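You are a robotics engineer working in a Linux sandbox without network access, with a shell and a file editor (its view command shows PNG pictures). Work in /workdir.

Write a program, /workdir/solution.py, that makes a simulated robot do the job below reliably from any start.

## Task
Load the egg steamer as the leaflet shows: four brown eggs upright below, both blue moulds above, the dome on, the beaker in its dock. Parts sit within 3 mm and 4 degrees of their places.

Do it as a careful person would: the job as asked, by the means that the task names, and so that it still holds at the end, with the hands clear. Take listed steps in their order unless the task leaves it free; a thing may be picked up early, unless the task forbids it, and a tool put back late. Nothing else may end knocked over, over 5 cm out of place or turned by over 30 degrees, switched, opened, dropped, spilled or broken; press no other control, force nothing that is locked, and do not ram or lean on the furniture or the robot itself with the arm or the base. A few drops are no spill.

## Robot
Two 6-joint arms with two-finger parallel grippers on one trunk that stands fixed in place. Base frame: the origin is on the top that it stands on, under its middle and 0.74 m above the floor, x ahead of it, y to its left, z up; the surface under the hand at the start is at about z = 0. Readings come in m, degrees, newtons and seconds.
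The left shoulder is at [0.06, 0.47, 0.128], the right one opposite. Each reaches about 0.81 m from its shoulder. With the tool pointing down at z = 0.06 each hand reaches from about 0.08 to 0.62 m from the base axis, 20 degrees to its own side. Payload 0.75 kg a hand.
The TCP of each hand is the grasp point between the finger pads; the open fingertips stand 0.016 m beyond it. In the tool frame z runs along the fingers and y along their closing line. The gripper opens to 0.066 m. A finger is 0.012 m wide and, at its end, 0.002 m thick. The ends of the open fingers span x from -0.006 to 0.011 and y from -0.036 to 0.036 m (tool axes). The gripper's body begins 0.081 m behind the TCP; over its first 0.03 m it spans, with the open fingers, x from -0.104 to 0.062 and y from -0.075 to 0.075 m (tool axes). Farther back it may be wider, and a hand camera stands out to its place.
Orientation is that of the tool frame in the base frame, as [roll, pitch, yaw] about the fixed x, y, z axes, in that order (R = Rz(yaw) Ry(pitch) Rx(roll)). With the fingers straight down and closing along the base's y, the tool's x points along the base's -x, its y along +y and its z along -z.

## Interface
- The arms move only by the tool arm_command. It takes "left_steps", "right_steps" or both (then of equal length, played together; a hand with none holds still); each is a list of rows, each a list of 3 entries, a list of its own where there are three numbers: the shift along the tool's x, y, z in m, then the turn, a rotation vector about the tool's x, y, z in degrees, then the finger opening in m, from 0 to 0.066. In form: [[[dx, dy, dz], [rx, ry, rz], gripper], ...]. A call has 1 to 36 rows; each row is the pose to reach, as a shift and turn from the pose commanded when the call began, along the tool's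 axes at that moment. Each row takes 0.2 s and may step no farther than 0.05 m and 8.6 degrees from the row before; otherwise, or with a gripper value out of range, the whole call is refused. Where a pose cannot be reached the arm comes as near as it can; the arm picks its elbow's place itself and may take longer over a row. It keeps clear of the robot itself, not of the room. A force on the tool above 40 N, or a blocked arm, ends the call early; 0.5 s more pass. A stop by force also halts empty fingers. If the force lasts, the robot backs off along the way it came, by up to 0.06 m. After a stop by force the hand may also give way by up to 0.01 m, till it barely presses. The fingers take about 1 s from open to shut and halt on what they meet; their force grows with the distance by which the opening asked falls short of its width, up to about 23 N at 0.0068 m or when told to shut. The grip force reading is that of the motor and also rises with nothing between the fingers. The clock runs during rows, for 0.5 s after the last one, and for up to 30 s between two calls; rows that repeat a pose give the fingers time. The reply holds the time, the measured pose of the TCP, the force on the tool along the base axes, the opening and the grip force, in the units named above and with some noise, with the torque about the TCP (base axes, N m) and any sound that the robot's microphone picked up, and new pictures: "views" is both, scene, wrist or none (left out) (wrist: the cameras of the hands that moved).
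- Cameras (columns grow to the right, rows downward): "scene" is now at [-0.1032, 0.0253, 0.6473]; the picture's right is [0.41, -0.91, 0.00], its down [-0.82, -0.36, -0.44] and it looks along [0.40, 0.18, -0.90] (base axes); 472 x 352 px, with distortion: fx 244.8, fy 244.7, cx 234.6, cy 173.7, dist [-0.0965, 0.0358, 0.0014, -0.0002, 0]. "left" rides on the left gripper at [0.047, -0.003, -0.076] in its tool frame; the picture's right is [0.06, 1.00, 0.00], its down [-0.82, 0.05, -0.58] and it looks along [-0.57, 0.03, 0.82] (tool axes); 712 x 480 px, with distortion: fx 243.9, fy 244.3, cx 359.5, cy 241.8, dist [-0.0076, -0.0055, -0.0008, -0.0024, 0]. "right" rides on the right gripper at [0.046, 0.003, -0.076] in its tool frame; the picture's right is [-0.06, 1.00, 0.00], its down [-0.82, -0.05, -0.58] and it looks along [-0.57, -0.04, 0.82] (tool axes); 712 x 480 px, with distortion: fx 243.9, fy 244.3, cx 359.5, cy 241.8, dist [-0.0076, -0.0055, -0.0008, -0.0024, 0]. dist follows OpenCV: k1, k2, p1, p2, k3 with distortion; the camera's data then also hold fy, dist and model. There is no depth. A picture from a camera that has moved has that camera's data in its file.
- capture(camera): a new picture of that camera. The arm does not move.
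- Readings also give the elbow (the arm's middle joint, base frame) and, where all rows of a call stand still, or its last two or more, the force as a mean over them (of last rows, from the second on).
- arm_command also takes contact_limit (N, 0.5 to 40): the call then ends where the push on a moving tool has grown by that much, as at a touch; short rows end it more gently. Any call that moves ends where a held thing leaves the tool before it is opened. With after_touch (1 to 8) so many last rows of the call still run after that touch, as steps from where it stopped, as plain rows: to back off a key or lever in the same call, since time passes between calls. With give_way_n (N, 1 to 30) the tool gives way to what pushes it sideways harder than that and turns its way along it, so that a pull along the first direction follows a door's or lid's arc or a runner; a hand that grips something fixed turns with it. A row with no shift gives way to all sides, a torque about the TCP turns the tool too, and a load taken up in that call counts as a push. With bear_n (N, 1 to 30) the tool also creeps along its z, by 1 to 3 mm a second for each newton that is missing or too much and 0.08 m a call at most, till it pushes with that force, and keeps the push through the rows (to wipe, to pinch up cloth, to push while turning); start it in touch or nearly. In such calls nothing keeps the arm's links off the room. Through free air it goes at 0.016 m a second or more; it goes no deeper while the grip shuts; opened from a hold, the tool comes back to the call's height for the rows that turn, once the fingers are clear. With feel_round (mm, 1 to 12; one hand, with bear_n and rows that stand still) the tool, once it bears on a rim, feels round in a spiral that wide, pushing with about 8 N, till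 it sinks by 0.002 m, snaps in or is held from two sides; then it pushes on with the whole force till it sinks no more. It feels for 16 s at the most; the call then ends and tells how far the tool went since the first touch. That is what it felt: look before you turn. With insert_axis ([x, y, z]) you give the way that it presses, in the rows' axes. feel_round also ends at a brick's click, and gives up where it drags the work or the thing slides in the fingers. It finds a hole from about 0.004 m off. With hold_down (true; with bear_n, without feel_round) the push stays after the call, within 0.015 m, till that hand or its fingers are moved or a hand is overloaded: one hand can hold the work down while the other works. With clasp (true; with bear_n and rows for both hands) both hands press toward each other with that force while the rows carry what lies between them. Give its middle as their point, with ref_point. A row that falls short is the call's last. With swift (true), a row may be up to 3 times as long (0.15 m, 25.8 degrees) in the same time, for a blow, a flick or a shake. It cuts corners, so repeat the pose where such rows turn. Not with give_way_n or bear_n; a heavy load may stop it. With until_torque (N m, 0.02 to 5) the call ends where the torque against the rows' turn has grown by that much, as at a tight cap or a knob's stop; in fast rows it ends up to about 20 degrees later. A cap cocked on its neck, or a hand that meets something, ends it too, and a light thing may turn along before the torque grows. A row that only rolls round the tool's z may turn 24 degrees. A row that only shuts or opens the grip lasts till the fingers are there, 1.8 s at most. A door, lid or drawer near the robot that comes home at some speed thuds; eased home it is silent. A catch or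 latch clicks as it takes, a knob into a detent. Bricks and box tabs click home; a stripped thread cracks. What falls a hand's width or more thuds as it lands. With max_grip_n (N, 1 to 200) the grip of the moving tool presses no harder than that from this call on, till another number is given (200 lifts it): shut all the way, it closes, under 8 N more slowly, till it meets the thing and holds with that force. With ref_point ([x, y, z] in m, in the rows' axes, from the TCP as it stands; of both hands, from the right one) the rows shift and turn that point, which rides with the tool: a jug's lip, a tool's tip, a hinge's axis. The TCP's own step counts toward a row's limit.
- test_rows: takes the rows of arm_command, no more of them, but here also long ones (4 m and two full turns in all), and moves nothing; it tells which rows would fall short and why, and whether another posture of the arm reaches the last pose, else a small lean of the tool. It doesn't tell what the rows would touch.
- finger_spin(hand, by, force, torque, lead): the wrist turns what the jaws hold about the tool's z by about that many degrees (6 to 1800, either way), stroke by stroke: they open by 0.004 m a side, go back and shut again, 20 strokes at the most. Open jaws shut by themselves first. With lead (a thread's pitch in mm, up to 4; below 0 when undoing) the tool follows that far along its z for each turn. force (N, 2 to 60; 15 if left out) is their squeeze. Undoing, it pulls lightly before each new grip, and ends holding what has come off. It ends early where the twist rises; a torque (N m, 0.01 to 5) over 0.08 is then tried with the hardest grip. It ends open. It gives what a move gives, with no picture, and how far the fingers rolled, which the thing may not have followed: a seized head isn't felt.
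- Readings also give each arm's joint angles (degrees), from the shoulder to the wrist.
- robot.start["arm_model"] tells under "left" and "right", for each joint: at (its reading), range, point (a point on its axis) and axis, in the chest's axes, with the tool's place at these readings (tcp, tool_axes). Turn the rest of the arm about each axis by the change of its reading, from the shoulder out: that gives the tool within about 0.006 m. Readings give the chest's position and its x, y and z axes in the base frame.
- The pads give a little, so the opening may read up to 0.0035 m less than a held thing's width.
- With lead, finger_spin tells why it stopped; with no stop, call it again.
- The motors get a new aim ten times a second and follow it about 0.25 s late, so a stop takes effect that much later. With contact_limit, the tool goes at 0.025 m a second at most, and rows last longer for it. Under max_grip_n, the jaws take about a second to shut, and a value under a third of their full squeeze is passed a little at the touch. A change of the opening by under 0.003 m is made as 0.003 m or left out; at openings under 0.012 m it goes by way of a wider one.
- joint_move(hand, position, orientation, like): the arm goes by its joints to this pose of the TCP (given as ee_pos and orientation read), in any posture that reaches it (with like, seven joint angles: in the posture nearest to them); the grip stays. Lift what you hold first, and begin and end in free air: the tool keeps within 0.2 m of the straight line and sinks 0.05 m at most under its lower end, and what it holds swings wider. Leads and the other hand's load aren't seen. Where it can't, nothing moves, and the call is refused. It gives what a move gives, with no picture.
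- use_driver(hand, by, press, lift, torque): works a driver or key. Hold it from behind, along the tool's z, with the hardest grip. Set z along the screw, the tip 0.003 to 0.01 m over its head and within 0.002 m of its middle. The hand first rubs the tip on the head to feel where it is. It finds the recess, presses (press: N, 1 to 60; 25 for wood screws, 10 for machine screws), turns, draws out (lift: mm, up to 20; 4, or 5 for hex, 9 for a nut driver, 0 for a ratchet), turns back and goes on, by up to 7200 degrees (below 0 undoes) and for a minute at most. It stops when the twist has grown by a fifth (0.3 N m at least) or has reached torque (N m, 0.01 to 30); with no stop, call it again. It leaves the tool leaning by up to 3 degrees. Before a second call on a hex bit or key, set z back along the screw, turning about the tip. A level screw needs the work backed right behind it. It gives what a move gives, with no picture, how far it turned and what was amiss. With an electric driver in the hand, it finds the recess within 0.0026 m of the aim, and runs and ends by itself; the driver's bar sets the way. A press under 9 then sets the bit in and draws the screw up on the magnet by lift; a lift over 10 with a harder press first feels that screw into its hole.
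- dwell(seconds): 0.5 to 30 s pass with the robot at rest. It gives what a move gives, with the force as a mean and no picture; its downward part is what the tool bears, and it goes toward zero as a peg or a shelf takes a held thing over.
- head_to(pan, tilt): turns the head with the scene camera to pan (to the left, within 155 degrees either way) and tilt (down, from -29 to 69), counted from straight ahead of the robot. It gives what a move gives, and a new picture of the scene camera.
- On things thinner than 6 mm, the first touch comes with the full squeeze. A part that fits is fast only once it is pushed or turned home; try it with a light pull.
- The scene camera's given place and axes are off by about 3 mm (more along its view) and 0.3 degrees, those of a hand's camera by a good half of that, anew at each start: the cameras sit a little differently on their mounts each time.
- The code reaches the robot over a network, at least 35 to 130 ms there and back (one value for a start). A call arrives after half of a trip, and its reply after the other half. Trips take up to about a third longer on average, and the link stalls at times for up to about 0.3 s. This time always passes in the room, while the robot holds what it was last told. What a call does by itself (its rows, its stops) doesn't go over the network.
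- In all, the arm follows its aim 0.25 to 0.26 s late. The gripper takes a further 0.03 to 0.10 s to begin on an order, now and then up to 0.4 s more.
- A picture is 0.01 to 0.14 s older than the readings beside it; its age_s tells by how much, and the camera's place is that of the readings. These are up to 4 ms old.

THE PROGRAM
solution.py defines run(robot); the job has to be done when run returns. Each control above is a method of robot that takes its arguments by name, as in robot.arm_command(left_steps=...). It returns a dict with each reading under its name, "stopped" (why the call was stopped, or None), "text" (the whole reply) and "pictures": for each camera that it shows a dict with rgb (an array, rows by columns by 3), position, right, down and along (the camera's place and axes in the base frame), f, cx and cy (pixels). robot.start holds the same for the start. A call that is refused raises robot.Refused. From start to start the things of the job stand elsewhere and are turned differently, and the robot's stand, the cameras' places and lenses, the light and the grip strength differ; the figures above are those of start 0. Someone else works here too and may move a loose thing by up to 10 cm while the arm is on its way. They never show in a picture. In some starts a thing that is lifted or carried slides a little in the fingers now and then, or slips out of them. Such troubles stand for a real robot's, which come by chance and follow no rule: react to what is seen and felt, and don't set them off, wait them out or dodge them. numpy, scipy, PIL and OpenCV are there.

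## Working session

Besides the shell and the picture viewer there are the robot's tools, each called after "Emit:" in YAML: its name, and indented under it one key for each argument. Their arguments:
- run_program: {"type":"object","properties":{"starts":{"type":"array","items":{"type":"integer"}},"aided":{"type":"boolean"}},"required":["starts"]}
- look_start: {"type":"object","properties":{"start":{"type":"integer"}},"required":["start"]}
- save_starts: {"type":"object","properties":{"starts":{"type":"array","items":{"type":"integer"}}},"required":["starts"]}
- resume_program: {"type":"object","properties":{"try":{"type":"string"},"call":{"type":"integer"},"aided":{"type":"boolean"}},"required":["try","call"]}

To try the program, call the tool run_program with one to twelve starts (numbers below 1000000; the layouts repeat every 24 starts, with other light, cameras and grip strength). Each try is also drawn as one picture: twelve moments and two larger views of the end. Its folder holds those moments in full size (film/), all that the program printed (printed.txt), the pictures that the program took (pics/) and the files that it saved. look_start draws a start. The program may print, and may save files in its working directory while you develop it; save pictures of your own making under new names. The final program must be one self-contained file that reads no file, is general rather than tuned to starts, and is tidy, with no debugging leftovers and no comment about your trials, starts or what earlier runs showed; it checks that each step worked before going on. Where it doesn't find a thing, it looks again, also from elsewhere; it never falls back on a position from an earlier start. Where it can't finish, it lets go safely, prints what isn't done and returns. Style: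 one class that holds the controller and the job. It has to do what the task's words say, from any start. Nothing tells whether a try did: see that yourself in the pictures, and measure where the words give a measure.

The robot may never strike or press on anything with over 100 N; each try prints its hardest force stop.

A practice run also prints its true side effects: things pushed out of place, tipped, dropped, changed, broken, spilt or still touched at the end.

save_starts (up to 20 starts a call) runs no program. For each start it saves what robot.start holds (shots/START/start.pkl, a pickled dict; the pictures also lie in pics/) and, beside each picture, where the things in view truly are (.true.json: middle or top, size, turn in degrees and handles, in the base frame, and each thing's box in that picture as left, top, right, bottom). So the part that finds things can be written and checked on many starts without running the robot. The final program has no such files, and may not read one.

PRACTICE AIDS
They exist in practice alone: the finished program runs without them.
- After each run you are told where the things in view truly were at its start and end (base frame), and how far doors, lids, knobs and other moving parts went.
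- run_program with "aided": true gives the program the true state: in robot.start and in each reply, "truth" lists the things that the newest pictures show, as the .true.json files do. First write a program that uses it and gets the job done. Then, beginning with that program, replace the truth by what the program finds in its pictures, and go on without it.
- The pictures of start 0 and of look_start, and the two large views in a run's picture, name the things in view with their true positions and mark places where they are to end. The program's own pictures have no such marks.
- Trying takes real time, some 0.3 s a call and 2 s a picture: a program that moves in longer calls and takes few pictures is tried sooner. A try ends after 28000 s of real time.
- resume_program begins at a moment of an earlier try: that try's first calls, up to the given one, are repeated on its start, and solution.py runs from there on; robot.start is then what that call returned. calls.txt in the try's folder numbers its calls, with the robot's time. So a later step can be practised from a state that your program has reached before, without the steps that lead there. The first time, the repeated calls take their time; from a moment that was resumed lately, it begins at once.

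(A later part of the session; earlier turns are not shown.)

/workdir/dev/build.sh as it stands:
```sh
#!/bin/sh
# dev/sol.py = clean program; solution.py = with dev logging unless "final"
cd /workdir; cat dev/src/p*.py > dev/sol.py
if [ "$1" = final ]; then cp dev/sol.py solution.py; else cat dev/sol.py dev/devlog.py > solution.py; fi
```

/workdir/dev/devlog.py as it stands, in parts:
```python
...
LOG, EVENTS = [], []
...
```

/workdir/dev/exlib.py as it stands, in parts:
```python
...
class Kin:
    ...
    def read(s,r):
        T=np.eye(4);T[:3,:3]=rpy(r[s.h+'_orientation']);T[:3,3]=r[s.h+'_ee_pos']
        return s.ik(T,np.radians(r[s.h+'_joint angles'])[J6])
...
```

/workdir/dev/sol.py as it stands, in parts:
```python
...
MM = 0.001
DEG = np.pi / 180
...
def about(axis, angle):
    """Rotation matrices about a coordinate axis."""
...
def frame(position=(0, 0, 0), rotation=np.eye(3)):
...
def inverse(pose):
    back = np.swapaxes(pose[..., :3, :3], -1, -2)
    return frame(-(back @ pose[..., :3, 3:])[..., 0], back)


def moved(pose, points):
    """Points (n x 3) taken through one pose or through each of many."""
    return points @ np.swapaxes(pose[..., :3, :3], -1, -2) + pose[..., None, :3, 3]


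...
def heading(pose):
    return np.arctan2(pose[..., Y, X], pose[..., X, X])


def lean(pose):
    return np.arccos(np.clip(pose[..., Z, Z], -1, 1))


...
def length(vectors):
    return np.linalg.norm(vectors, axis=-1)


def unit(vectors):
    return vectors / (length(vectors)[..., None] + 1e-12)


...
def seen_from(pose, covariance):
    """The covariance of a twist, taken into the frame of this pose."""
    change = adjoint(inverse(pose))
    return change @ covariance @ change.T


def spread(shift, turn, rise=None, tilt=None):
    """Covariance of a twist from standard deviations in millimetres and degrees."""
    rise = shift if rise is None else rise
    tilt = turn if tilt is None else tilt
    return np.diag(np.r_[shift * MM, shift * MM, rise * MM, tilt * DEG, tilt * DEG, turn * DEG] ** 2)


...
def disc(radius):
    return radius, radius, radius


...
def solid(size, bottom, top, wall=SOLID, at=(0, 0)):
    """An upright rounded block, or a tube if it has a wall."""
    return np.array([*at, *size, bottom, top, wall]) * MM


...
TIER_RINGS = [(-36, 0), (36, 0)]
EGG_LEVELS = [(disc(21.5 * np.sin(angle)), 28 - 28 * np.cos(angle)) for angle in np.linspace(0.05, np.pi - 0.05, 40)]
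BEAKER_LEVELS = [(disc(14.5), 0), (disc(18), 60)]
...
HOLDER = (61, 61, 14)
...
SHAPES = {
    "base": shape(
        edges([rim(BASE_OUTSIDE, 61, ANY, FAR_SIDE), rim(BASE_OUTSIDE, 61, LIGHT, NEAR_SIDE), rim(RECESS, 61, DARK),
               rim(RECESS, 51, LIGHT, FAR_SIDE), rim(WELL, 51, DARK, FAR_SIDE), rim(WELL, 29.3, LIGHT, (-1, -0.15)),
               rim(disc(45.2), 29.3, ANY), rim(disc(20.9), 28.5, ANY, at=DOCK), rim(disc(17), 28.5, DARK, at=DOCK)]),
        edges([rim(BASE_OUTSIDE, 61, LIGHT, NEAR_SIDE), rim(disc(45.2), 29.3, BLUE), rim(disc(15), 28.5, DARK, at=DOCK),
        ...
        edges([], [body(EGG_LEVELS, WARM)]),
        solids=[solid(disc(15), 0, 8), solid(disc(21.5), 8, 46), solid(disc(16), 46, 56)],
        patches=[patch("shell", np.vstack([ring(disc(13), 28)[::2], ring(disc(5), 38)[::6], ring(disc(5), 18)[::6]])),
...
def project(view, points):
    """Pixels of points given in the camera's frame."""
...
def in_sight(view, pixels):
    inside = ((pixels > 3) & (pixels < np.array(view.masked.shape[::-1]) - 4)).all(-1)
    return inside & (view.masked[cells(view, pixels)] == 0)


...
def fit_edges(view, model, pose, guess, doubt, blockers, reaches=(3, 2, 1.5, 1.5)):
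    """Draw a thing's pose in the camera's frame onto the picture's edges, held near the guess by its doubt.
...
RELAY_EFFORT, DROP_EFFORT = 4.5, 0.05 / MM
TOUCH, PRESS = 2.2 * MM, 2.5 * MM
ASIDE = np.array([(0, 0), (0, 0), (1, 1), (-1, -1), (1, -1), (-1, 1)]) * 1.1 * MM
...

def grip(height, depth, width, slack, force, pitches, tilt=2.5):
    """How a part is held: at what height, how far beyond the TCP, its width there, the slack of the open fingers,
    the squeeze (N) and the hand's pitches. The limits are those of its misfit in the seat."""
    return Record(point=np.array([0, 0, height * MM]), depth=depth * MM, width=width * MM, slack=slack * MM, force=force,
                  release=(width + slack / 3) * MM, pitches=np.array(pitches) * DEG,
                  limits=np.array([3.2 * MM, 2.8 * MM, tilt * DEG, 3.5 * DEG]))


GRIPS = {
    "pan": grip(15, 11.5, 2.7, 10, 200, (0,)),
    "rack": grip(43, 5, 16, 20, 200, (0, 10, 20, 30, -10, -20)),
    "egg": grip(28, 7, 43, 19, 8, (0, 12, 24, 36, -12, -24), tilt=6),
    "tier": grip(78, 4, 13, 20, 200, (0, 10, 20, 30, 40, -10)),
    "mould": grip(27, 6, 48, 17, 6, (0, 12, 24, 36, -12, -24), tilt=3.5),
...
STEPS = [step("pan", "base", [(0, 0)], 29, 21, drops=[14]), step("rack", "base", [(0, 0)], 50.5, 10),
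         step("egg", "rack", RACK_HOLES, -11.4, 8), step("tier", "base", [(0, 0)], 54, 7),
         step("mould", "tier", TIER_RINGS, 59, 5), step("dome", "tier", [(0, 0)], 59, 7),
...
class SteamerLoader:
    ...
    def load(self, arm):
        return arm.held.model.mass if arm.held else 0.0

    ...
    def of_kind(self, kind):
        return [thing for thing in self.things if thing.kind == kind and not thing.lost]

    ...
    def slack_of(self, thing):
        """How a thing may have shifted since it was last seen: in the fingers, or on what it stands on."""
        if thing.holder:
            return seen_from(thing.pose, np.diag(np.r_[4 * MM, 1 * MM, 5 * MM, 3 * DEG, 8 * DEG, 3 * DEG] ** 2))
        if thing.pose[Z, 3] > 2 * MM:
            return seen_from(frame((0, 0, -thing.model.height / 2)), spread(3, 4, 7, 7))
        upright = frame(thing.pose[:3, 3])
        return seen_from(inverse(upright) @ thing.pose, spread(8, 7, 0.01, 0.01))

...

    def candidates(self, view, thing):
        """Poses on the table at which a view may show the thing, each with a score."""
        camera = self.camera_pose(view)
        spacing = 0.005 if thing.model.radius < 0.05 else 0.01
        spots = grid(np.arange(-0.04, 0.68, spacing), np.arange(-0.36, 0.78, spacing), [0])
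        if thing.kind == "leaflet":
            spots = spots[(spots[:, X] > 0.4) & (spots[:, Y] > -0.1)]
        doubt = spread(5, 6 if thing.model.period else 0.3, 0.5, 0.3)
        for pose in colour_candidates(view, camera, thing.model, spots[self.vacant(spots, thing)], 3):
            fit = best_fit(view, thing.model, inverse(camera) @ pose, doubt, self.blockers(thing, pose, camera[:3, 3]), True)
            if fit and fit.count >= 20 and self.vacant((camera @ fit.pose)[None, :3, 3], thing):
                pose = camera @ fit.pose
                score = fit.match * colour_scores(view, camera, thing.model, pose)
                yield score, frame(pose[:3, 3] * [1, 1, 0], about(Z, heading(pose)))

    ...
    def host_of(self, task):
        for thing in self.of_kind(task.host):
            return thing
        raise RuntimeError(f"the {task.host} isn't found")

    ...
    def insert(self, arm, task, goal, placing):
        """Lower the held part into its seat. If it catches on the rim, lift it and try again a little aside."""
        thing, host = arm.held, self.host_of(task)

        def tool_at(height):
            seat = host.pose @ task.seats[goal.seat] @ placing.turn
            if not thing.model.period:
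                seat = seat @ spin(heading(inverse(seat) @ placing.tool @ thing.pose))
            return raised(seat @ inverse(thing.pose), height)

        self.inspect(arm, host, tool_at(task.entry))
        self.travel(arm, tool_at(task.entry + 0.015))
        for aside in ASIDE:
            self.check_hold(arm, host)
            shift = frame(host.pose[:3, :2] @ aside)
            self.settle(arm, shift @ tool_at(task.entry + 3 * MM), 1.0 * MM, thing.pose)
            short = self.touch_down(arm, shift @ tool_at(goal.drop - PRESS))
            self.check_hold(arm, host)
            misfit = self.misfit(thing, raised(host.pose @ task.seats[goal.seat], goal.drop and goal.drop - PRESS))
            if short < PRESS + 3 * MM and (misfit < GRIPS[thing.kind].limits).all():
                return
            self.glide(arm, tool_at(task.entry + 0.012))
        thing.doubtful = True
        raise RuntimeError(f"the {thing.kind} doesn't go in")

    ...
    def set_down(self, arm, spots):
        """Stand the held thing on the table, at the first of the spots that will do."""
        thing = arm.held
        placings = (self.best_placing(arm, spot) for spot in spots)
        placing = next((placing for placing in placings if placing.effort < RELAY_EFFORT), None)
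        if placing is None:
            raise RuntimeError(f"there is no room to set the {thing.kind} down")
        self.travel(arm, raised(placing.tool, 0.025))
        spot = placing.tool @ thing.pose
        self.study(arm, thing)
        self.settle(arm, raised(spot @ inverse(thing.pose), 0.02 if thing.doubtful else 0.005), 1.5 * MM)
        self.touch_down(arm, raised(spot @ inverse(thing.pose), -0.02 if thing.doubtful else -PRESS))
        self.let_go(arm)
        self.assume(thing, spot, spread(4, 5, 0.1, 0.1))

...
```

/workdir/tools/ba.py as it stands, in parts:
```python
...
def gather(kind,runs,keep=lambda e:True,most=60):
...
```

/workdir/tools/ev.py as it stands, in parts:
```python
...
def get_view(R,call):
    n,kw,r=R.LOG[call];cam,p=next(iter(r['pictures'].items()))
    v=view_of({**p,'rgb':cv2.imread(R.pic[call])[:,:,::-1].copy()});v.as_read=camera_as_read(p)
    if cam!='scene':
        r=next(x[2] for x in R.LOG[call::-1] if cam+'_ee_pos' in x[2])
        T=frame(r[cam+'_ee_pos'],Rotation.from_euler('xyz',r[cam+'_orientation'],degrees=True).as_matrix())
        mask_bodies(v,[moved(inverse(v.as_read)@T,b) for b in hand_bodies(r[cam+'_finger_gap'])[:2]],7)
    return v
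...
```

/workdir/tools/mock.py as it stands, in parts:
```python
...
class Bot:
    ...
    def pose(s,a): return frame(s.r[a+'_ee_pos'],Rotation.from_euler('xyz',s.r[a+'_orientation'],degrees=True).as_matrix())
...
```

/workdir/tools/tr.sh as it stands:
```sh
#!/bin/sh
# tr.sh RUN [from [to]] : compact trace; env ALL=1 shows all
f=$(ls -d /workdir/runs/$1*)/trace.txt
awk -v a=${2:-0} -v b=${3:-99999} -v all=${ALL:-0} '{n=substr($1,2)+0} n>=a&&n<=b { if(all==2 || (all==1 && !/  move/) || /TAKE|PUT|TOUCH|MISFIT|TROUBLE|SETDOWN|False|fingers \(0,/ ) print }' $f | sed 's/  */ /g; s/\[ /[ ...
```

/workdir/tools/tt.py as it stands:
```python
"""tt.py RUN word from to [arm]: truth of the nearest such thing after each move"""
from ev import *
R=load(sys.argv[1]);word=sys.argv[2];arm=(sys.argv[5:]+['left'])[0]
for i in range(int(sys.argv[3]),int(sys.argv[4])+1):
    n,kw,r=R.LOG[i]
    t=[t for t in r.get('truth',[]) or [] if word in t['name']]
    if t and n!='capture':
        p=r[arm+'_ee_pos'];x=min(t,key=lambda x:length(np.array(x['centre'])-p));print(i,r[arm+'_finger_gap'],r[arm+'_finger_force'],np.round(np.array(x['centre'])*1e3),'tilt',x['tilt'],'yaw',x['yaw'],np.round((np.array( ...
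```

View /workdir/v/a.png

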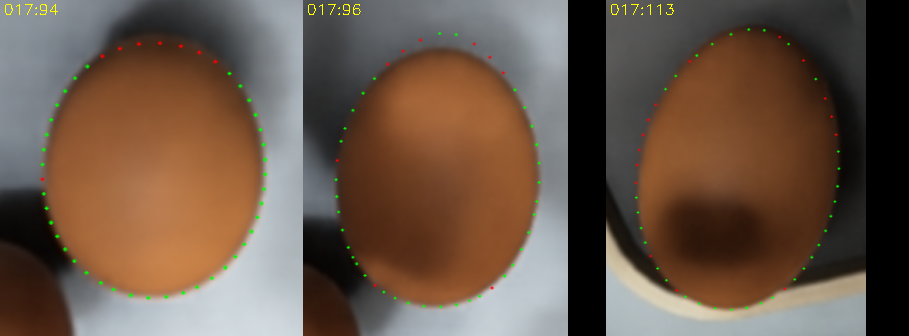

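```bash
cd /workdir/tools; cat > b_egg2.py <<'E'
from ba import *
from scipy.optimize import least_squares
def prof(k,q,c,R,H):
    t=np.linspace(.0,np.pi,50);r=np.sin(t)*(1+.01*k*np.cos(t)+.01*q*np.cos(t)**2+.01*c*np.cos(t)**3);r*=R/r.max();return r,H/2*(1-np.cos(t))
A=np.linspace(0,2*np.pi,72,endpoint=False)
def pts(*p):
    r,z=prof(*p);return np.stack([r[:,None]*np.cos(A),r[:,None]*np.sin(A),z[:,None]+0*A],-1).reshape(-1,3)*MM
def contour(view,u0):
    s=view.smooth;w=(s[...,0]-s[...,2])/(s.sum(-1)+30)*3;out=[]
    for a in A:
        d=np.array([np.cos(a),np.sin(a)]);st=np.arange(10,75,.25);L=(u0+st[:,None]*d)[None].astype(np.float32)
        c=cv2.remap(w,L,None,cv2.INTER_LINEAR)[0];i=np.argmax(c<.3)
        if i<9: continue
        col=cv2.remap(s,L,None,cv2.INTER_CUBIC)[0];ch=(col[:,0]-col[:,2]);g=ch[:-4]-ch[4:];j=i-14+np.argmax(g[i-14:i+10]) if i>14 else 0
        u=u0+st[j+2]*d
        if j and in_sight(view,u): out.append(u)
    return np.array(out)
obs=gather('egg',['017'],lambda e:e['true'] and not e['held'] and (e['true']['tilt']==0 and e['true']['centre'][2]<.035 or e['true']['tilt']>70))
R=load('017');e=[e for e in R.EV if e['ev']=='fit' and e['call']==113][0];e={**e,'run':'017','true':dict(tilt=80,centre=[.398,.230,.07]),'place':frame((.398,.233,.042))}
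obs.append(Record(e=e,view=get_view(R,113),blockers=[]));mid=frame((0,0,.028))
for o in obs:
    tr=o.e['true'];c=np.array(tr['centre'])+(.001,.002,0);o.cam=inverse(o.e['camera']);o.c=c
    o.u=contour(o.view,project(o.view,moved(o.cam,c[None]))[0]);o.tilt=tr['tilt']*DEG
def resid(x,fix):
    p=np.where(np.isnan(fix),x[:5],fix);P=pts(*p)-(0,0,p[4]/2*MM);out=[]
    for o,y in zip(obs,x[5:].reshape(-1,5)):
        T=o.cam@frame(o.c+y[:3]*MM,about(Z,(280+y[3])*DEG)@about(Y,o.tilt+y[4]*DEG))
        u=project(o.view,moved(T,P));h=u[cv2.convexHull(u.astype(np.float32),returnPoints=False)[:,0]];n=unit(np.roll(h,-1,0)-h)[:,::-1]*[1,-1]
        out+= [((o.u[:,None]-h)*n).sum(-1).max(1)/.3,y/[4,4,1.5,30,1]]
    return np.concatenate(out+[x[:3]/30])
for fix in ([np.nan]*5,[np.nan,np.nan,0,np.nan,np.nan],[np.nan,0,0,np.nan,np.nan],[np.nan,np.nan,np.nan,21.5,56]):
    x=np.r_[5,0,0,21.5,56,np.zeros(5*len(obs))];r=least_squares(resid,x,args=(np.array(fix),),loss='soft_l1',max_nfev=25)
    print(np.where(np.isnan(fix),r.x[:5],fix),r.cost,np.median(abs(r.fun))*.3,'dz',r.x[5:].reshape(-1,5)[:,2].round(1),r.x[5:].reshape(-1,5)[[4,5,10],3:].round().tolist())
E
python b_egg2.py
```

```text
[-6.28  2.45  2.12 21.67 55.8 ] 373.78367727772286 0.1505439363055817 dz [ 1.1  0.9  0.9  0.7  0.   0.3  0.3  0.5  0.1  0.1 -0.2] [[-1.0, -6.0], [-0.0, -4.0], [51.0, -7.0]]
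[-7.72  4.28  0.   21.66 55.83] 338.9373601516811 0.14400548217315864 dz [ 0.5  0.4  0.5  0.2  0.3  0.9 -0.2 -0.  -0.4 -0.4 -0.1] [[-1.0, -4.0], [-0.0, -0.0], [49.0, 1.0]]
[-6.02  0.    0.   21.73 56.27] 346.84353761053586 0.14886723231125548 dz [ 0.8  0.7  0.7  0.5 -0.1  0.5  0.   0.3 -0.1 -0.1 -0.5] [[-1.0, -6.0], [-0.0, -1.0], [49.0, -3.0]]
[-7.    2.36  3.15 21.5  56.  ] 334.33522741957677 0.1454047473951642 dz [1.8 1.7 1.7 1.4 1.4 1.8 1.1 1.3 0.9 0.9 0.8] [[-1.0, -3.0], [-0.0, 0.0], [49.0, 1.0]]
```

```bash
cd /workdir && cat > tools/ed.py <<'E'
def sub(f,a,b,n=1):
    f={'1':'p1_geometry','2':'p2_shapes','3':'p3_vision','4':'p4_job','5':'p5_job'}.get(str(f),f)
    f=f if '/' in f else f'/workdir/dev/src/{f}.py'
    s=open(f).read(); assert s.count(a)>=1,(f,a); assert n==0 or s.count(a)==1,('many',f,a); open(f,'w').write(s.replace(a,b))
DEV='/workdir/dev/devlog.py'
E
cd tools; python - <<'E'
from ed import *
sub(2,'EGG_LEVELS = [(disc(21.5 * np.sin(angle)), 28 - 28 * np.cos(angle)) for angle in np.linspace(0.05, np.pi - 0.05, 40)]',
 'EGG_LEVELS = [(disc(21.65 * np.sqrt(1 - up ** 2) * (1 + 0.07 * up + 0.025 * up ** 2)), 28 + 28 * up)\n              for up in np.sin(np.linspace(-1.52, 1.52, 40))]')
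sub(2,'solids=[solid(disc(15), 0, 8), solid(disc(21.5), 8, 46), solid(disc(16), 46, 56)],','solids=[solid(disc(14.5), 0, 8), solid(disc(19), 8, 16), solid(disc(21.7), 16, 46), solid(disc(17), 46, 56)],')
E
../dev/build.sh; cat > t_egg.py <<'E'
from ba import *
for run in sys.argv[1:]:
  R=load(run)
  for e in R.EV:
    if e['ev']=='measure' and e['kind']=='egg' and e['arm'] and e['fits']:
        fe=[x for x in R.EV if x['ev']=='fit' and x['call']==e['call'] and x['kind']=='egg']
        if not fe: continue
        x=fe[0];tr=min((t for t in R.LOG[e['call']][2]['truth'] if t['name']=='brown egg'),key=lambda t:length(t['centre']-x['place'][:3,3]-(0,0,.028)))
        if tr['tilt']>20: continue
        v=get_view(R,e['call']);mid=frame((0,0,.028));D=seen_from(inverse(mid),spread(3,3,3,8))
        f=fit_edges(v,SHAPES['egg'],x['fit'].pose,x['guess'],D,[(inverse(P)@x['place'],SHAPES[k].blocks) for k,P in x['others'] if length(P[:3,3]-x['place'][:3,3])<.2],(3,2,1.5,1.5,1.5))
        P=x['camera']@f.pose;C=np.linalg.inv(f.slopes.T@f.slopes+np.linalg.inv(D))
        print(e['call'],'*'*x['held'],'true',tr['tilt'],'est',round(lean(P)/DEG,1),(P[:2,2]/DEG).round(1),'sd',(np.sqrt(np.linalg.eigvalsh(C[3:5,3:5]))/DEG).round(1),'m%.2f'%f.match,'alpha',round(np.arccos(unit(inverse(f.pose@mid)[:3,3])[2])/DEG),'dz',round(((P@mid)[2,3]-tr['centre'][2])*1e3,1))
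E
python t_egg.py 017
```

```text
57  true 0 est 0.6 [0.1 0.6] sd [0.9 0.9] m0.97 alpha 20 dz 1.3
59  true 0 est 1.0 [0.1 1. ] sd [0.9 0.9] m0.97 alpha 19 dz 1.1
63 * true 0 est 0.7 [ 0.2 -0.7] sd [0.7 0.9] m0.85 alpha 29 dz 1.3
65 * true 1 est 0.9 [-0.6 -0.6] sd [0.6 0.9] m0.87 alpha 29 dz 0.4
67 * true 1 est 2.1 [ 1.9 -0.8] sd [0.6 0.9] m0.82 alpha 31 dz -0.5
71 * true 4 est 6.2 [ 5.5 -2.8] sd [0.6 0.9] m0.85 alpha 32 dz -1.0
75  true 6 est 6.4 [ 4.8 -4.2] sd [0.8 0.9] m0.95 alpha 24 dz -0.5
78  true 0 est 1.0 [0.4 0.9] sd [0.7 0.7] m0.98 alpha 27 dz 1.3
80  true 0 est 0.9 [0.5 0.8] sd [0.6 0.7] m0.96 alpha 28 dz 0.8
84 * true 0 est 4.0 [ 2.5 -3.2] sd [0.4 1.1] m0.91 alpha 46 dz 0.7
86 * true 0 est 3.3 [ 0.4 -3.3] sd [0.4 1. ] m0.93 alpha 46 dz 2.0
118  true 0 est 4.0 [ 0.8 -3.9] sd [0.9 2.6] m0.96 alpha 46 dz -1.9
120  true 0 est 1.4 [ 0.9 -1.1] sd [1.  1.4] m0.96 alpha 27 dz -1.7
127  true 0 est 1.0 [0.9 0.3] sd [1.4 4.3] m0.74 alpha 44 dz 1.7
129  true 0 est 1.0 [-0.5  0.9] sd [0.8 1.1] m0.96 alpha 32 dz -5.3
136  true 0 est 1.8 [-1.6  0.8] sd [1.5 1.6] m0.99 alpha 10 dz 1.1
138  true 0 est 1.2 [-1.1  0.5] sd [1.5 1.5] m0.99 alpha 11 dz 1.2
142 * true 2 est 2.5 [1.9 1.7] sd [0.8 1.2] m0.98 alpha 19 dz 0.4
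144 * true 1 est 1.1 [ 0.9 -0.6] sd [0.9 1.2] m0.97 alpha 18 dz 0.4
154  true 0 est 6.8 [ 1.9 -6.5] sd [1.1 3. ] m0.94 alpha 49 dz -3.4
156  true 0 est 1.6 [ 0.7 -1.4] sd [1.  1.2] m0.95 alpha 30 dz -2.9
163  true 0 est 5.0 [1.5 4.8] sd [1.  3.4] m0.91 alpha 50 dz -1.7
165  true 0 est 0.9 [ 0.6 -0.7] sd [1.1 1.3] m0.95 alpha 29 dz -4.8
172  true 0 est 1.6 [0.5 1.5] sd [1.  1.1] m0.99 alpha 18 dz 0.6
174  true 0 est 1.2 [-0.4  1.2] sd [0.9 1.1] m0.98 alpha 19 dz 0.4
179 * true 0 est 0.8 [ 0.8 -0.2] sd [0.5 0.8] m0.96 alpha 29 dz 0.2
181 * true 1 est 2.6 [ 2.4 -1. ] sd [0.5 1. ] m0.92 alpha 31 dz -1.6
183 * true 2 est 2.8 [ 2.7 -0.9] sd [0.8 0.8] m0.82 alpha 30 dz -0.4
189 * true 2 est 7.5 [ 6.9 -3. ] sd [0.5 0.9] m0.83 alpha 35 dz -1.6
193  true 3 est 3.8 [ 1.9 -3.3] sd [0.9 1. ] m0.97 alpha 15 dz -1.0
198  true 0 est 4.8 [ 1.4 -4.6] sd [1.  3.1] m0.94 alpha 47 dz -3.1
207  true 0 est 3.1 [0.9 2.9] sd [1.2 4.1] m0.83 alpha 48 dz -2.0
218  true 0 est 5.0 [ 2.2 -4.5] sd [1.1 3.7] m0.87 alpha 47 dz -2.5
227  true 0 est 7.5 [2.7 7. ] sd [1.1 3.1] m0.86 alpha 52 dz -2.0
238  true 0 est 5.7 [ 1.6 -5.5] sd [1. 3.] m0.92 alpha 48 dz -2.0
247  true 0 est 2.4 [1.3 2. ] sd [1.2 3.5] m0.83 alpha 47 dz -1.5
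258  true 0 est 4.7 [ 0.7 -4.6] sd [1.  3.3] m0.93 alpha 47 dz -2.0
267  true 0 est 19.2 [  7.8 -17.1] sd [1.2 2.3] m0.75 alpha 31 dz -6.1
278  true 0 est 3.7 [ 0.5 -3.7] sd [1.1 3.4] m0.91 alpha 46 dz -1.7
289  true 0 est 3.9 [ 1.  -3.8] sd [0.9 2.9] m0.98 alpha 46 dz -2.7
298  true 0 est 2.7 [1.4 2.4] sd [1.  2.9] m0.86 alpha 48 dz -0.4
309  true 0 est 4.2 [ 1.8 -3.8] sd [1.  2.8] m0.93 alpha 47 dz -1.8
320  true 0 est 3.3 [ 0.8 -3.2] sd [1.  3.1] m0.95 alpha 46 dz -1.9
329  true 0 est 2.4 [1.7 1.6] sd [1.  3.7] m0.88 alpha 47 dz -1.4
```

```bash
cd /workdir/tools; python - <<'E'
from ed import *
sub(4,'def grip(height, depth, width, slack, force, pitches, tilt=2.5):','def grip(height, depth, width, slack, force, pitches, tilt=2.5, press=2.5):')
sub(4,'release=(width + slack / 3) * MM,','release=(width + slack / 3) * MM, press=press * MM,')
sub(4,'"egg": grip(28, 7, 43, 19, 8, (0, 12, 24, 36, -12, -24), tilt=6),','"egg": grip(30, 9, 43, 19, 13, (0, 12, 24, 36, -12, -24), tilt=6, press=0),')
sub(4,'RACK_HOLES, -11.4, 8)','RACK_HOLES, -12, 8)')
sub(4,'TOUCH, PRESS = 2.2 * MM, 2.5 * MM','TOUCH = 2.2 * MM')
sub(4,'if thing.pose[Z, 3] > 2 * MM:','if thing.pose[Z, 3] > 5 * MM:')
sub(4,'''                yield score, frame(pose[:3, 3] * [1, 1, 0], about(Z, heading(pose)))''','''                yield score, frame(self.footing(thing, pose[:3, 3]), about(Z, heading(pose)))''')
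sub(4,'''    def candidates(self, view, thing):''','''    def footing(self, thing, spot):
        """Where a thing's foot is at this spot: on the table or, for an egg in the holder, a little above it."""
        cradled = thing.kind == "egg" and any(abs(moved(inverse(holder.pose), spot[None])[0, :2]).max() < HOLDER[X] * MM
                                              for holder in self.of_kind("holder"))
        return np.r_[spot[:2], 3 * MM * cradled]

    def candidates(self, view, thing):''')
sub(5,'thing, host = arm.held, self.host_of(task)\n\n        def tool_at','thing, host, press = arm.held, self.host_of(task), GRIPS[task.kind].press\n\n        def tool_at')
sub(5,'tool_at(goal.drop - PRESS)','tool_at(goal.drop - press)')
sub(5,'goal.drop and goal.drop - PRESS','goal.drop and goal.drop - press')
sub(5,'short < PRESS + 3 * MM','short < press + 3 * MM')
sub(5,'-0.02 if thing.doubtful else -PRESS','-0.02 if thing.doubtful else -GRIPS[thing.kind].press')
E
../dev/build.sh
```

```text
(no output)
```

Emit:
run_program:
  starts: [0]
  aided: true

```text
start 0: the program ran to its end; ended at 459 s after 349 calls; force stops 0; side effects: none; picture: runs/018_start0/film.png
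truly, at the start (base frame, m): egg steamer base middle [0.367, 0.244, 0.031], turned -92.0 degrees; water pan middle [0.265, 0.435, 0.01], turned -90.0 degrees; egg rack middle [0.506, 0.58, 0.025], turned -165.0 degrees; brown egg middle [0.096, 0.021, 0.028], turned 125.0 degrees; brown egg middle [0.107, 0.098, 0.028], turned -41.0 degrees; brown egg middle [0.153, -0.089, 0.028], turned 26.0 degrees; brown egg middle [0.299, 0.011, 0.031], turned -90.0 degrees; upper tier middle [0.419, 0.047, 0.045], turned -86.0 degrees; blue egg bite mould middle [0.24, 0.165, 0.015], turned 22.0 degrees; blue egg bite mould middle [0.167, 0.287, 0.015], turned -49.0 degrees; steamer dome middle [0.266, 0.608, 0.034], turned 87.0 degrees; water beaker middle [0.128, 0.204, 0.03], turned 128.0 degrees; waffle iron base middle [0.382, -0.49, 0.045], turned -90.0 degrees; leaflet middle [0.619, -0.46, 0.133], turned -90.0 degrees; upper waffle plate middle [0.44, -0.305, 0.023], turned -90.0 degrees; lower waffle plate middle [0.305, -0.305, 0.006], turned -90.0 degrees
truly, at the end (base frame, m): egg steamer base middle [0.367, 0.244, 0.031], turned -92.0 degrees; egg rack middle [0.366, 0.266, 0.075], turned 88.0 degrees; brown egg middle [0.335, 0.233, 0.066], turned 110.0 degrees; brown egg middle [0.338, 0.301, 0.066], turned 20.0 degrees; brown egg middle [0.394, 0.231, 0.066], turned 68.0 degrees; upper tier middle [0.369, 0.266, 0.099], turned -92.0 degrees; blue egg bite mould middle [0.369, 0.302, 0.125], turned 75.0 degrees; blue egg bite mould middle [0.367, 0.23, 0.125], turned -42.0 degrees; steamer dome middle [0.369, 0.265, 0.144], turned 88.0 degrees; water beaker middle [0.364, 0.164, 0.038], turned 120.0 degrees; clamp knob middle [0.21, -0.4, 0.011],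 turned -90.0 degrees; waffle iron base middle [0.382, -0.49, 0.045], turned -90.0 degrees; pin cap middle [0.205, -0.34, 0.009], turned -90.0 degrees; lower waffle plate middle [0.305, -0.305, 0.006], turned -90.0 degrees; drip tray middle [0.267, -0.64, 0.01], turned -90.0 degrees; lamp cap middle [0.205, -0.28, 0.008], turned -90.0 degrees
Trouble: the pan doesn't go in
Trouble: the left arm was stopped: stopped in row 4 (left hand): the held thing left the tool; the commanded pose is now the measured one
Trouble: the left arm was stopped: stopped in row 9 (left hand): the held thing left the tool; the commanded pose is now the measured one
The steamer is loaded.
cpu 54.760434626 calls 350 pictures 121
```

```bash
cd /workdir && tools/tr.sh 018 | grep -v "fingers" | sed 's/joints.*lean/lean/; s/joints.*//' 
```

```text
[10 t30] TAKE left pan [269.8 436.2 0.] lean 0
[18 t40] PUT left pan 0 0.014 effort 1.38 
[26 t51] TOUCH 6.6
[27 t51] MISFIT pan* [0.5 6.9 0.2 0.2] [0.2 0.5 6.9 0.1 -0.2] | true [369. 269. 59.] tilt 1 est-true [-1.6 1.8 -2.1]
[33 t58] TOUCH 6.3
[34 t58] MISFIT pan* [0.8 6.6 0.1 0.1] [0.5 0.6 6.6 0.1 -0.1] | true [369. 269. 59.] tilt 1 est-true [-1.5 1.4 -2.4]
[40 t64] TOUCH 0.9
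[41 t64] MISFIT pan* [2.2 2.5 5.7 0.2] [1.6 2.6 2.6 5.6 -0.8] | true [369. 268. 54.] tilt 6 est-true [-0.5 1.3 -1.5]
[46 t70] TOUCH 5.8
[47 t70] MISFIT pan* [2.2 7.1 0.7 0.1] [-1.7 -1.3 7.1 -0.2 -0.7] | true [367. 271. 59.] tilt 0 est-true [-1.5 1.9 -1.9]
[53 t76] TOUCH 0.1
[54 t76] MISFIT pan* [2.2 0.8 7.1 0.] [0.9 -3.1 -0.7 -7. 1.2] | true [367. 268. 51.] tilt 7 est-true [-2.4 2.1 -1.8]
[59 t81] TOUCH 6.8
[60 t81] MISFIT pan* [1.6 7.8 0.6 0.2] [-0.4 1.5 7.8 -0.2 -0.6] | true [369. 270. 59.] tilt 0 est-true [-0.8 1.6 -1.3]
[61 t82] TROUBLE the pan doesn't go in
[63 t84] SETDOWN left pan 4
[71 t95] TOUCH 16.7
[74 t99] TAKE left pan [351.8 450.3 0.] lean 0
[82 t107] PUT left pan 0 0.014 effort 1.23 
[90 t118] TOUCH 0.5
[91 t118] MISFIT pan* [1.1 0.5 0.2 0.] [0.4 1.1 0.5 0.2 0.] | true [369. 266. 51.] tilt 2 est-true [0.3 3.7 -0.5]
[95 t123] MISFIT pan [1.2 0.8 0.5 0.1] [-0.5 1.1 -0.8 -0.2 0.5] | true [369. 267. 38.] tilt 0 est-true [0.2 3.3 -0.3]
[96 t123] TAKE left rack [505. 585.2 -0.] lean 0
[104 t134] PUT left rack 0 0.0 effort 0.04 
[112 t147] TOUCH 4.0
[113 t147] MISFIT rack* [0.6 1.2 0.3 0.1] [0.7 0.3 1.2 0.3 -0.2] | true [368. 266. 75.] tilt 0 est-true [-0.2 3. 1.7]
[117 t153] MISFIT rack [0.6 1. 0.6 0.] [0.6 0.5 1. 0. -0.6] | true [368. 266. 75.] tilt 0 est-true [0. 3. 1.5]
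[118 t153] TAKE left egg [107.5 98.4 -0.] lean 0
[127 t167] PUT left egg 0 0.0 effort 0.25 
[134 t178] TOUCH -0.4
[135 t178] MISFIT egg* [0. 0.6 0.3 0.] [-0.2 0. -0.6 -0. 0.3] | true [339. 301. 67.] tilt 2 est-true [-0.4 2.7 -0.1]
[139 t182] MISFIT egg [0.2 1.9 0.8 0.] [0.3 0.1 -1.8 -0.2 -0.8] | true [339. 301. 66.] tilt 2 est-true [-0.3 2.8 -0.3]
[140 t182] TAKE left egg [156.6 -91.6 -0.] lean 12
[148 t196] PUT left egg 3 0.0 effort 0.75 
[155 t206] TOUCH 1.2
[156 t206] MISFIT egg* [0.8 1.6 0.4 0.] [0.5 -0.8 1.6 -0.4 0.1] | true [394. 231. 70.] tilt 2 est-true [2.1 2.8 -0.5]
[160 t210] MISFIT egg [0.9 0.3 5.2 0.] [-1.8 0.6 -0.1 2.8 4.4] | true [396. 230. 67.] tilt 9 est-true [0. 4. 0.7]
[161 t210] TAKE left egg [97.3 19.2 -0.] lean 12
[169 t222] PUT left egg 2 0.0 effort 0.99 
[176 t232] TOUCH 0.4
[177 t232] MISFIT egg* [0.7 0.6 0.7 0.] [-0.8 -0.6 0.6 -0.6 0.3] | true [336. 234. 70.] tilt 0 est-true [0.6 2.3 -1.5]
[181 t236] MISFIT egg [1. 0.4 2.4 0.] [-1. -0.5 -0.4 -2.3 0.3] | true [337. 234. 66.] tilt 3 est-true [0.3 2.4 1.5]
[182 t236] TAKE left egg [302. 11.5 3.] lean 0
[190 t247] PUT left egg 1 0.0 effort 0.9 
[197 t257] TOUCH -0.3
[198 t257] MISFIT egg* [0.6 0.4 0.6 0.] [-0.3 -0.7 0.4 -0.3 0.6] | true [398. 301. 73.] tilt 2 est-true [-0.1 3.4 -1.4]
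[202 t262] MISFIT egg [2. 1.5 1.4 0.] [0.6 -1.4 -1.5 0.3 1.3] | true [398. 299. 66.] tilt 2 est-true [-1. 4.4 3.8]
[203 t262] TAKE left tier [423.1 49.8 -0.] lean 10
[211 t272] PUT left tier 0 0.0 effort 0.05 
[218 t285] TOUCH 0.8
[219 t285] MISFIT tier* [1.1 1.4 0.1 0.2] [0.4 1. -1.4 -0.1 -0.] | true [369. 266. 99.] tilt 0 est-true [-0.5 3.3 -2.]
[223 t291] MISFIT tier [0.8 1.6 0.1 0.1] [-0.3 0.7 -1.6 -0.1 -0.] | true [368. 267. 99.] tilt 0 est-true [0.3 2.8 -2.2]
[224 t291] TAKE left mould [165.9 288.8 -0.] lean 0
[232 t302] PUT left mould 0 0.0 effort 0.01 
[239 t313] TOUCH 1.6
[240 t313] MISFIT mould* [1.4 0.7 2.6 0.] [-2.1 -0. -0.7 0.3 2.6] | true [367. 231. 125.] tilt 1 est-true [0.2 1.7 0.2]
[244 t318] MISFIT mould [0.9 0.7 2.6 0.] [-1.5 -0.3 -0.7 0.1 2.6] | true [367. 231. 125.] tilt 0 est-true [0.4 2.2 0.1]
[245 t318] TAKE left mould [240.3 166.4 -0.] lean 0
[254 t332] PUT left mould 1 0.0 effort 0.03 
[261 t343] TOUCH 0.9
[262 t343] MISFIT mould* [0.8 1.1 1. 0.] [-0.2 1. -1.1 0.9 0.4] | true [369. 303. 125.] tilt 0 est-true [-0.5 2.8 -0.8]
[266 t349] MISFIT mould [0.6 0.6 0.8 0.] [-0.6 0.4 -0.6 -0.1 0.8] | true [369. 303. 125.] tilt 0 est-true [-0.2 2.6 -0.2]
[267 t349] TAKE left dome [261.4 612.4 -0.] lean 0
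[274 t361] TROUBLE the left arm was stopped: stopped in row 4 (left hand): the held thing left the tool; the commanded pose is now the measured one
[276 t362] TAKE left dome [260.4 615.6 0.] lean 0
[284 t371] PUT left dome 0 0.0 effort 0.04 
[285 t374] TROUBLE the left arm was stopped: stopped in row 9 (left hand): the held thing left the tool; the commanded pose is now the measured one
[287 t376] TAKE left dome [262.9 616.6 0.] lean 0
[295 t385] PUT left dome 0 0.0 effort 0.04 
[302 t398] TOUCH 9.1
[303 t398] MISFIT dome* [1.1 7. 1.1 0.] [-1.3 -0.9 7. 0. 1.1] | true [369. 265. 149.] tilt 1 est-true [0.1 4.4 1.7]
[309 t405] TOUCH 3.6
[310 t405] MISFIT dome* [1. 1.1 0.2 0.1] [-0.3 -0.8 1.1 0.2 0.] | true [369. 265. 144.] tilt 0 est-true [0.2 4.8 0.8]
[314 t411] MISFIT dome [1.6 1.7 0.6 0.3] [-0.8 -1.8 1.7 -0.5 0.2] | true [369. 265. 144.] tilt 0 est-true [0.7 4.4 1.4]
[315 t411] TAKE left beaker [127.3 204.3 -0.] lean 30
[323 t425] PUT left beaker 0 0.0 effort 0.08 
[332 t436] TOUCH 21.7
[333 t436] MISFIT beaker* [0.3 19.7 0.5 0.] [0.1 0.1 19.7 0.4 0.3] | true [364. 164. 53.] tilt 3 est-true [0.6 1.6 -0.2]
[343 t448] TOUCH 2.7
[344 t448] MISFIT beaker* [1.1 1.1 1.4 0.] [-0.7 1.4 1.1 1.4 -0.2] | true [364. 164. 38.] tilt 0 est-true [1.5 2.7 -3.8]
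[348 t453] MISFIT beaker [1.3 1.6 0.8 0.] [-0.8 0.7 1.6 0.3 -0.8] | true [364. 164. 38.] tilt 0 est-true [1.4 3. -3.3]
```

View /workdir/runs/018_start0/film.png

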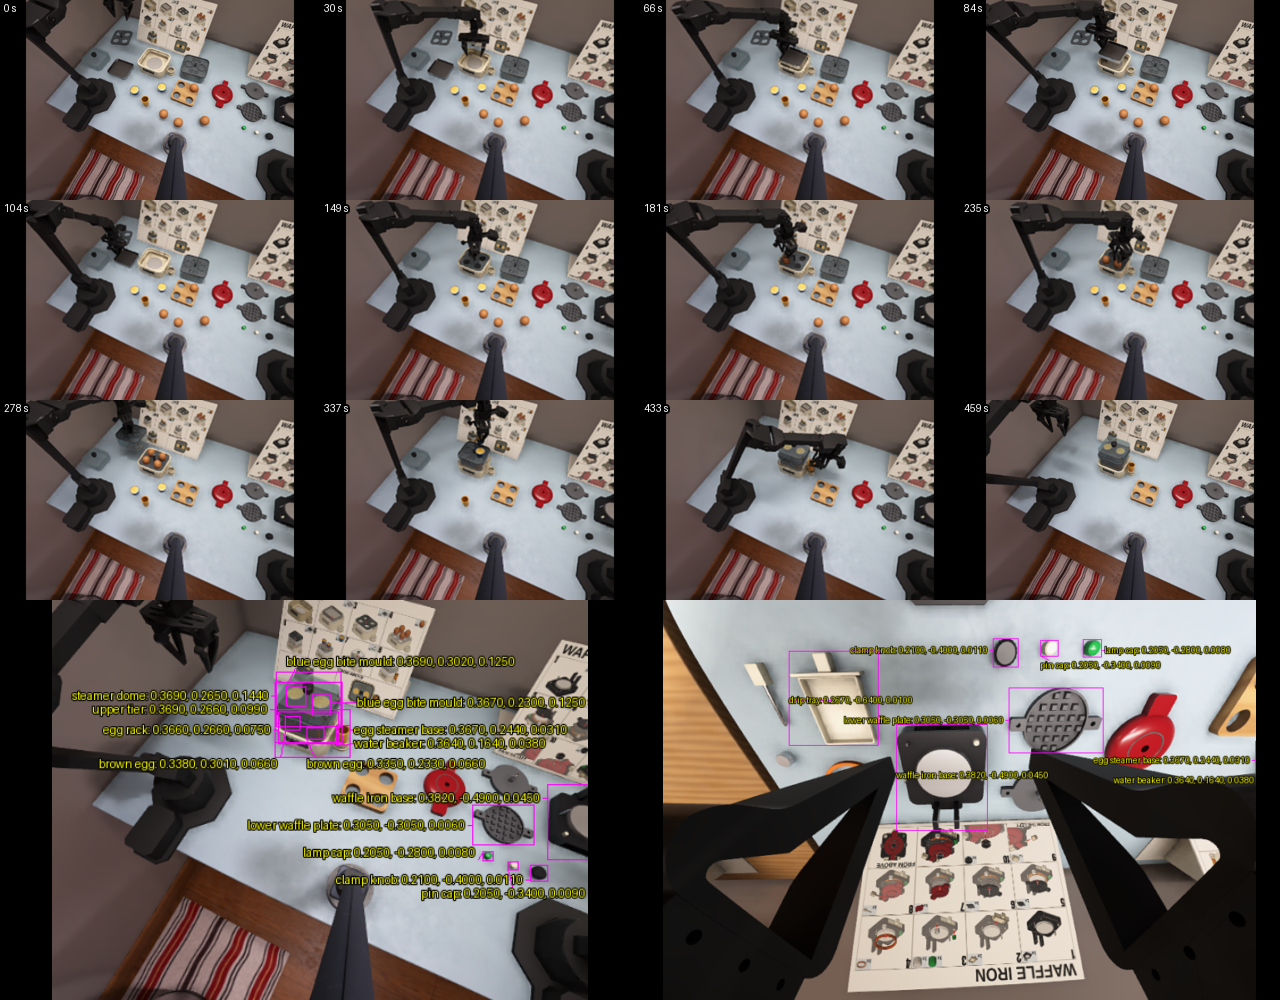

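```bash
cd /workdir; cp dev/sol.py dev/sol_018.py; cd tools; python tt.py 018 dome 271 296; python - <<'E'
from ev import *
R=load('018');last={}
for i,(n,kw,r) in enumerate(R.LOG):
    for t in r.get('truth') or []:
        if t['name'] in('egg rack','egg steamer base','upper tier') and i>113:
            v=(t['centre'],t['yaw'])
            if v!=last.get(t['name']) and (t['name']!='upper tier' or i>218): print(i,t['name'],v)
            last[t['name']]=v
for i in (274,285): print(R.LOG[i][2]['text'][:700])
E
```

```text
272 0.0481 0.0 [266. 608.  34.] tilt 0 yaw 87.0 [  0.  -2. -34.] [0.6, 0.8, 3.6]
273 0.027 22.7 [266. 608.  34.] tilt 0 yaw 87.0 [  0.  -2. -33.] [0.0, 1.0, 4.4]
274 0.0 17.8 [265. 612.  34.] tilt 0 yaw 87.0 [ -1.   2. -63.] [-1.9, -1.8, -2.0]
275 0.014 0.0 [265. 612.  34.] tilt 0 yaw 87.0 [ -1.   2. -63.] [-2.6, -1.1, -1.2]
277 0.0481 0.0 [265. 612.  34.] tilt 0 yaw 87.0 [  1.  -2. -77.] [0.6, 0.3, -3.3]
279 0.0481 0.0 [265. 612.  34.] tilt 0 yaw 87.0 [  0.  -2. -74.] [-0.3, 0.0, 2.5]
281 0.0481 0.1 [265. 612.  34.] tilt 0 yaw 87.0 [  0.  -3. -34.] [-0.3, 0.5, 3.0]
282 0.027 23.0 [265. 613.  34.] tilt 0 yaw 87.0 [  0.  -2. -34.] [-0.2, 1.1, 4.9]
283 0.027 22.7 [265. 613.  64.] tilt 0 yaw 87.0 [  0.  -1. -34.] [0.2, 1.0, -4.4]
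285 0.0 17.4 [267. 613.  34.] tilt 0 yaw 91.0 [  -1.   23. -200.] [1.6, 0.8, 1.4]
286 0.014 0.0 [267. 613.  34.] tilt 0 yaw 91.0 [  -1.   23. -200.] [-1.1, -1.6, -2.3]
288 0.0481 0.0 [267. 613.  34.] tilt 0 yaw 91.0 [  2.  -3. -78.] [0.2, -0.2, 1.4]
290 0.0481 0.1 [267. 613.  34.] tilt 0 yaw 91.0 [ -2.  -0. -74.] [0.7, 1.1, 3.5]
292 0.0481 0.1 [267. 613.  34.] tilt 0 yaw 91.0 [ -1.  -2. -33.] [1.2, -0.1, 2.6]
293 0.027 23.0 [267. 614.  34.] tilt 0 yaw 91.0 [ -1.  -1. -32.] [1.5, 0.4, 5.0]
294 0.027 22.6 [267. 614.  63.] tilt 0 yaw 91.0 [ -1.  -1. -33.] [-0.6, 0.3, -5.0]
296 0.027 22.6 [365. 105. 204.] tilt 0 yaw 88.0 [  0.   2. -35.] [-5.5, 6.8, -4.4]
114 egg steamer base ([0.367, 0.244, 0.031], -92.0)
114 egg rack ([0.368, 0.266, 0.075], 88.0)
178 egg rack ([0.368, 0.267, 0.075], 88.0)
199 egg rack ([0.366, 0.266, 0.075], 88.0)
220 upper tier ([0.368, 0.267, 0.099], -92.0)
302 upper tier ([0.369, 0.266, 0.099], -92.0)
t: 360.8
left_ee_pos: [0.2658, 0.6102, 0.0971]
left_orientation: [179.7, 1.2, 178.0]
left_force: [-1.9, -1.8, -2.0]
left_torque: [0.06, -0.07, 0.0]
left_finger_gap: 0.0
left_finger_force: 17.8
left_joint angles: [-34.7, -15.4, 0.0, 132.4, 0.5, 61.9, -37.0]
left_elbow: [0.0421, 0.4572, 0.4328]
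right_ee_pos: [0.2468, -0.4682, 0.269]
right_orientation: [179.8, -0.2, -179.8]
right_force: [0.0, 0.0, -0.3]
right_torque: [0.0, -0.02, -0.02]
right_finger_gap: 0.0659
right_finger_force: 0.0
right_joint angles: [0.3, -31.7, 0.0, 111.3, 0.2, 100.7, 0.2]
right_elbow: [-0.0471, -0.471, 0.414]
left joints allow a turn about the tool's z of: [130.0, -210.0]
chest position: [-0.0001, 0.0001, 0.128]
chest ax
t: 374.1
left_ee_pos: [0.2684, 0.5902, 0.2339]
left_orientation: [179.8, 1.2, 177.4]
left_force: [1.6, 0.8, 1.4]
left_torque: [-0.1, 0.11, 0.0]
left_finger_gap: 0.0
left_finger_force: 17.4
left_joint angles: [-30.3, -23.1, 0.0, 111.9, 0.4, 90.1, -32.9]
left_elbow: [0.006, 0.438, 0.4269]
right_ee_pos: [0.2468, -0.4682, 0.269]
right_orientation: [179.8, -0.2, -179.8]
right_force: [-0.1, 0.2, -0.2]
right_torque: [0.01, 0.02, 0.0]
right_finger_gap: 0.0659
right_finger_force: 0.1
right_joint angles: [0.3, -31.7, 0.0, 111.3, 0.2, 100.7, 0.2]
right_elbow: [-0.0471, -0.471, 0.414]
left joints allow a turn about the tool's z of: [140.0, -200.0]
chest position: [-0.0001, 0.0001, 0.128]
chest axes: [[1
```

```bash
cd /workdir/tools; W=420 python ev.py 018 271:dome 284:dome 314:dome 244:mould 232:mould 317:beaker 323:beaker 348:beaker 223:tier
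```

```text
(no output)
```

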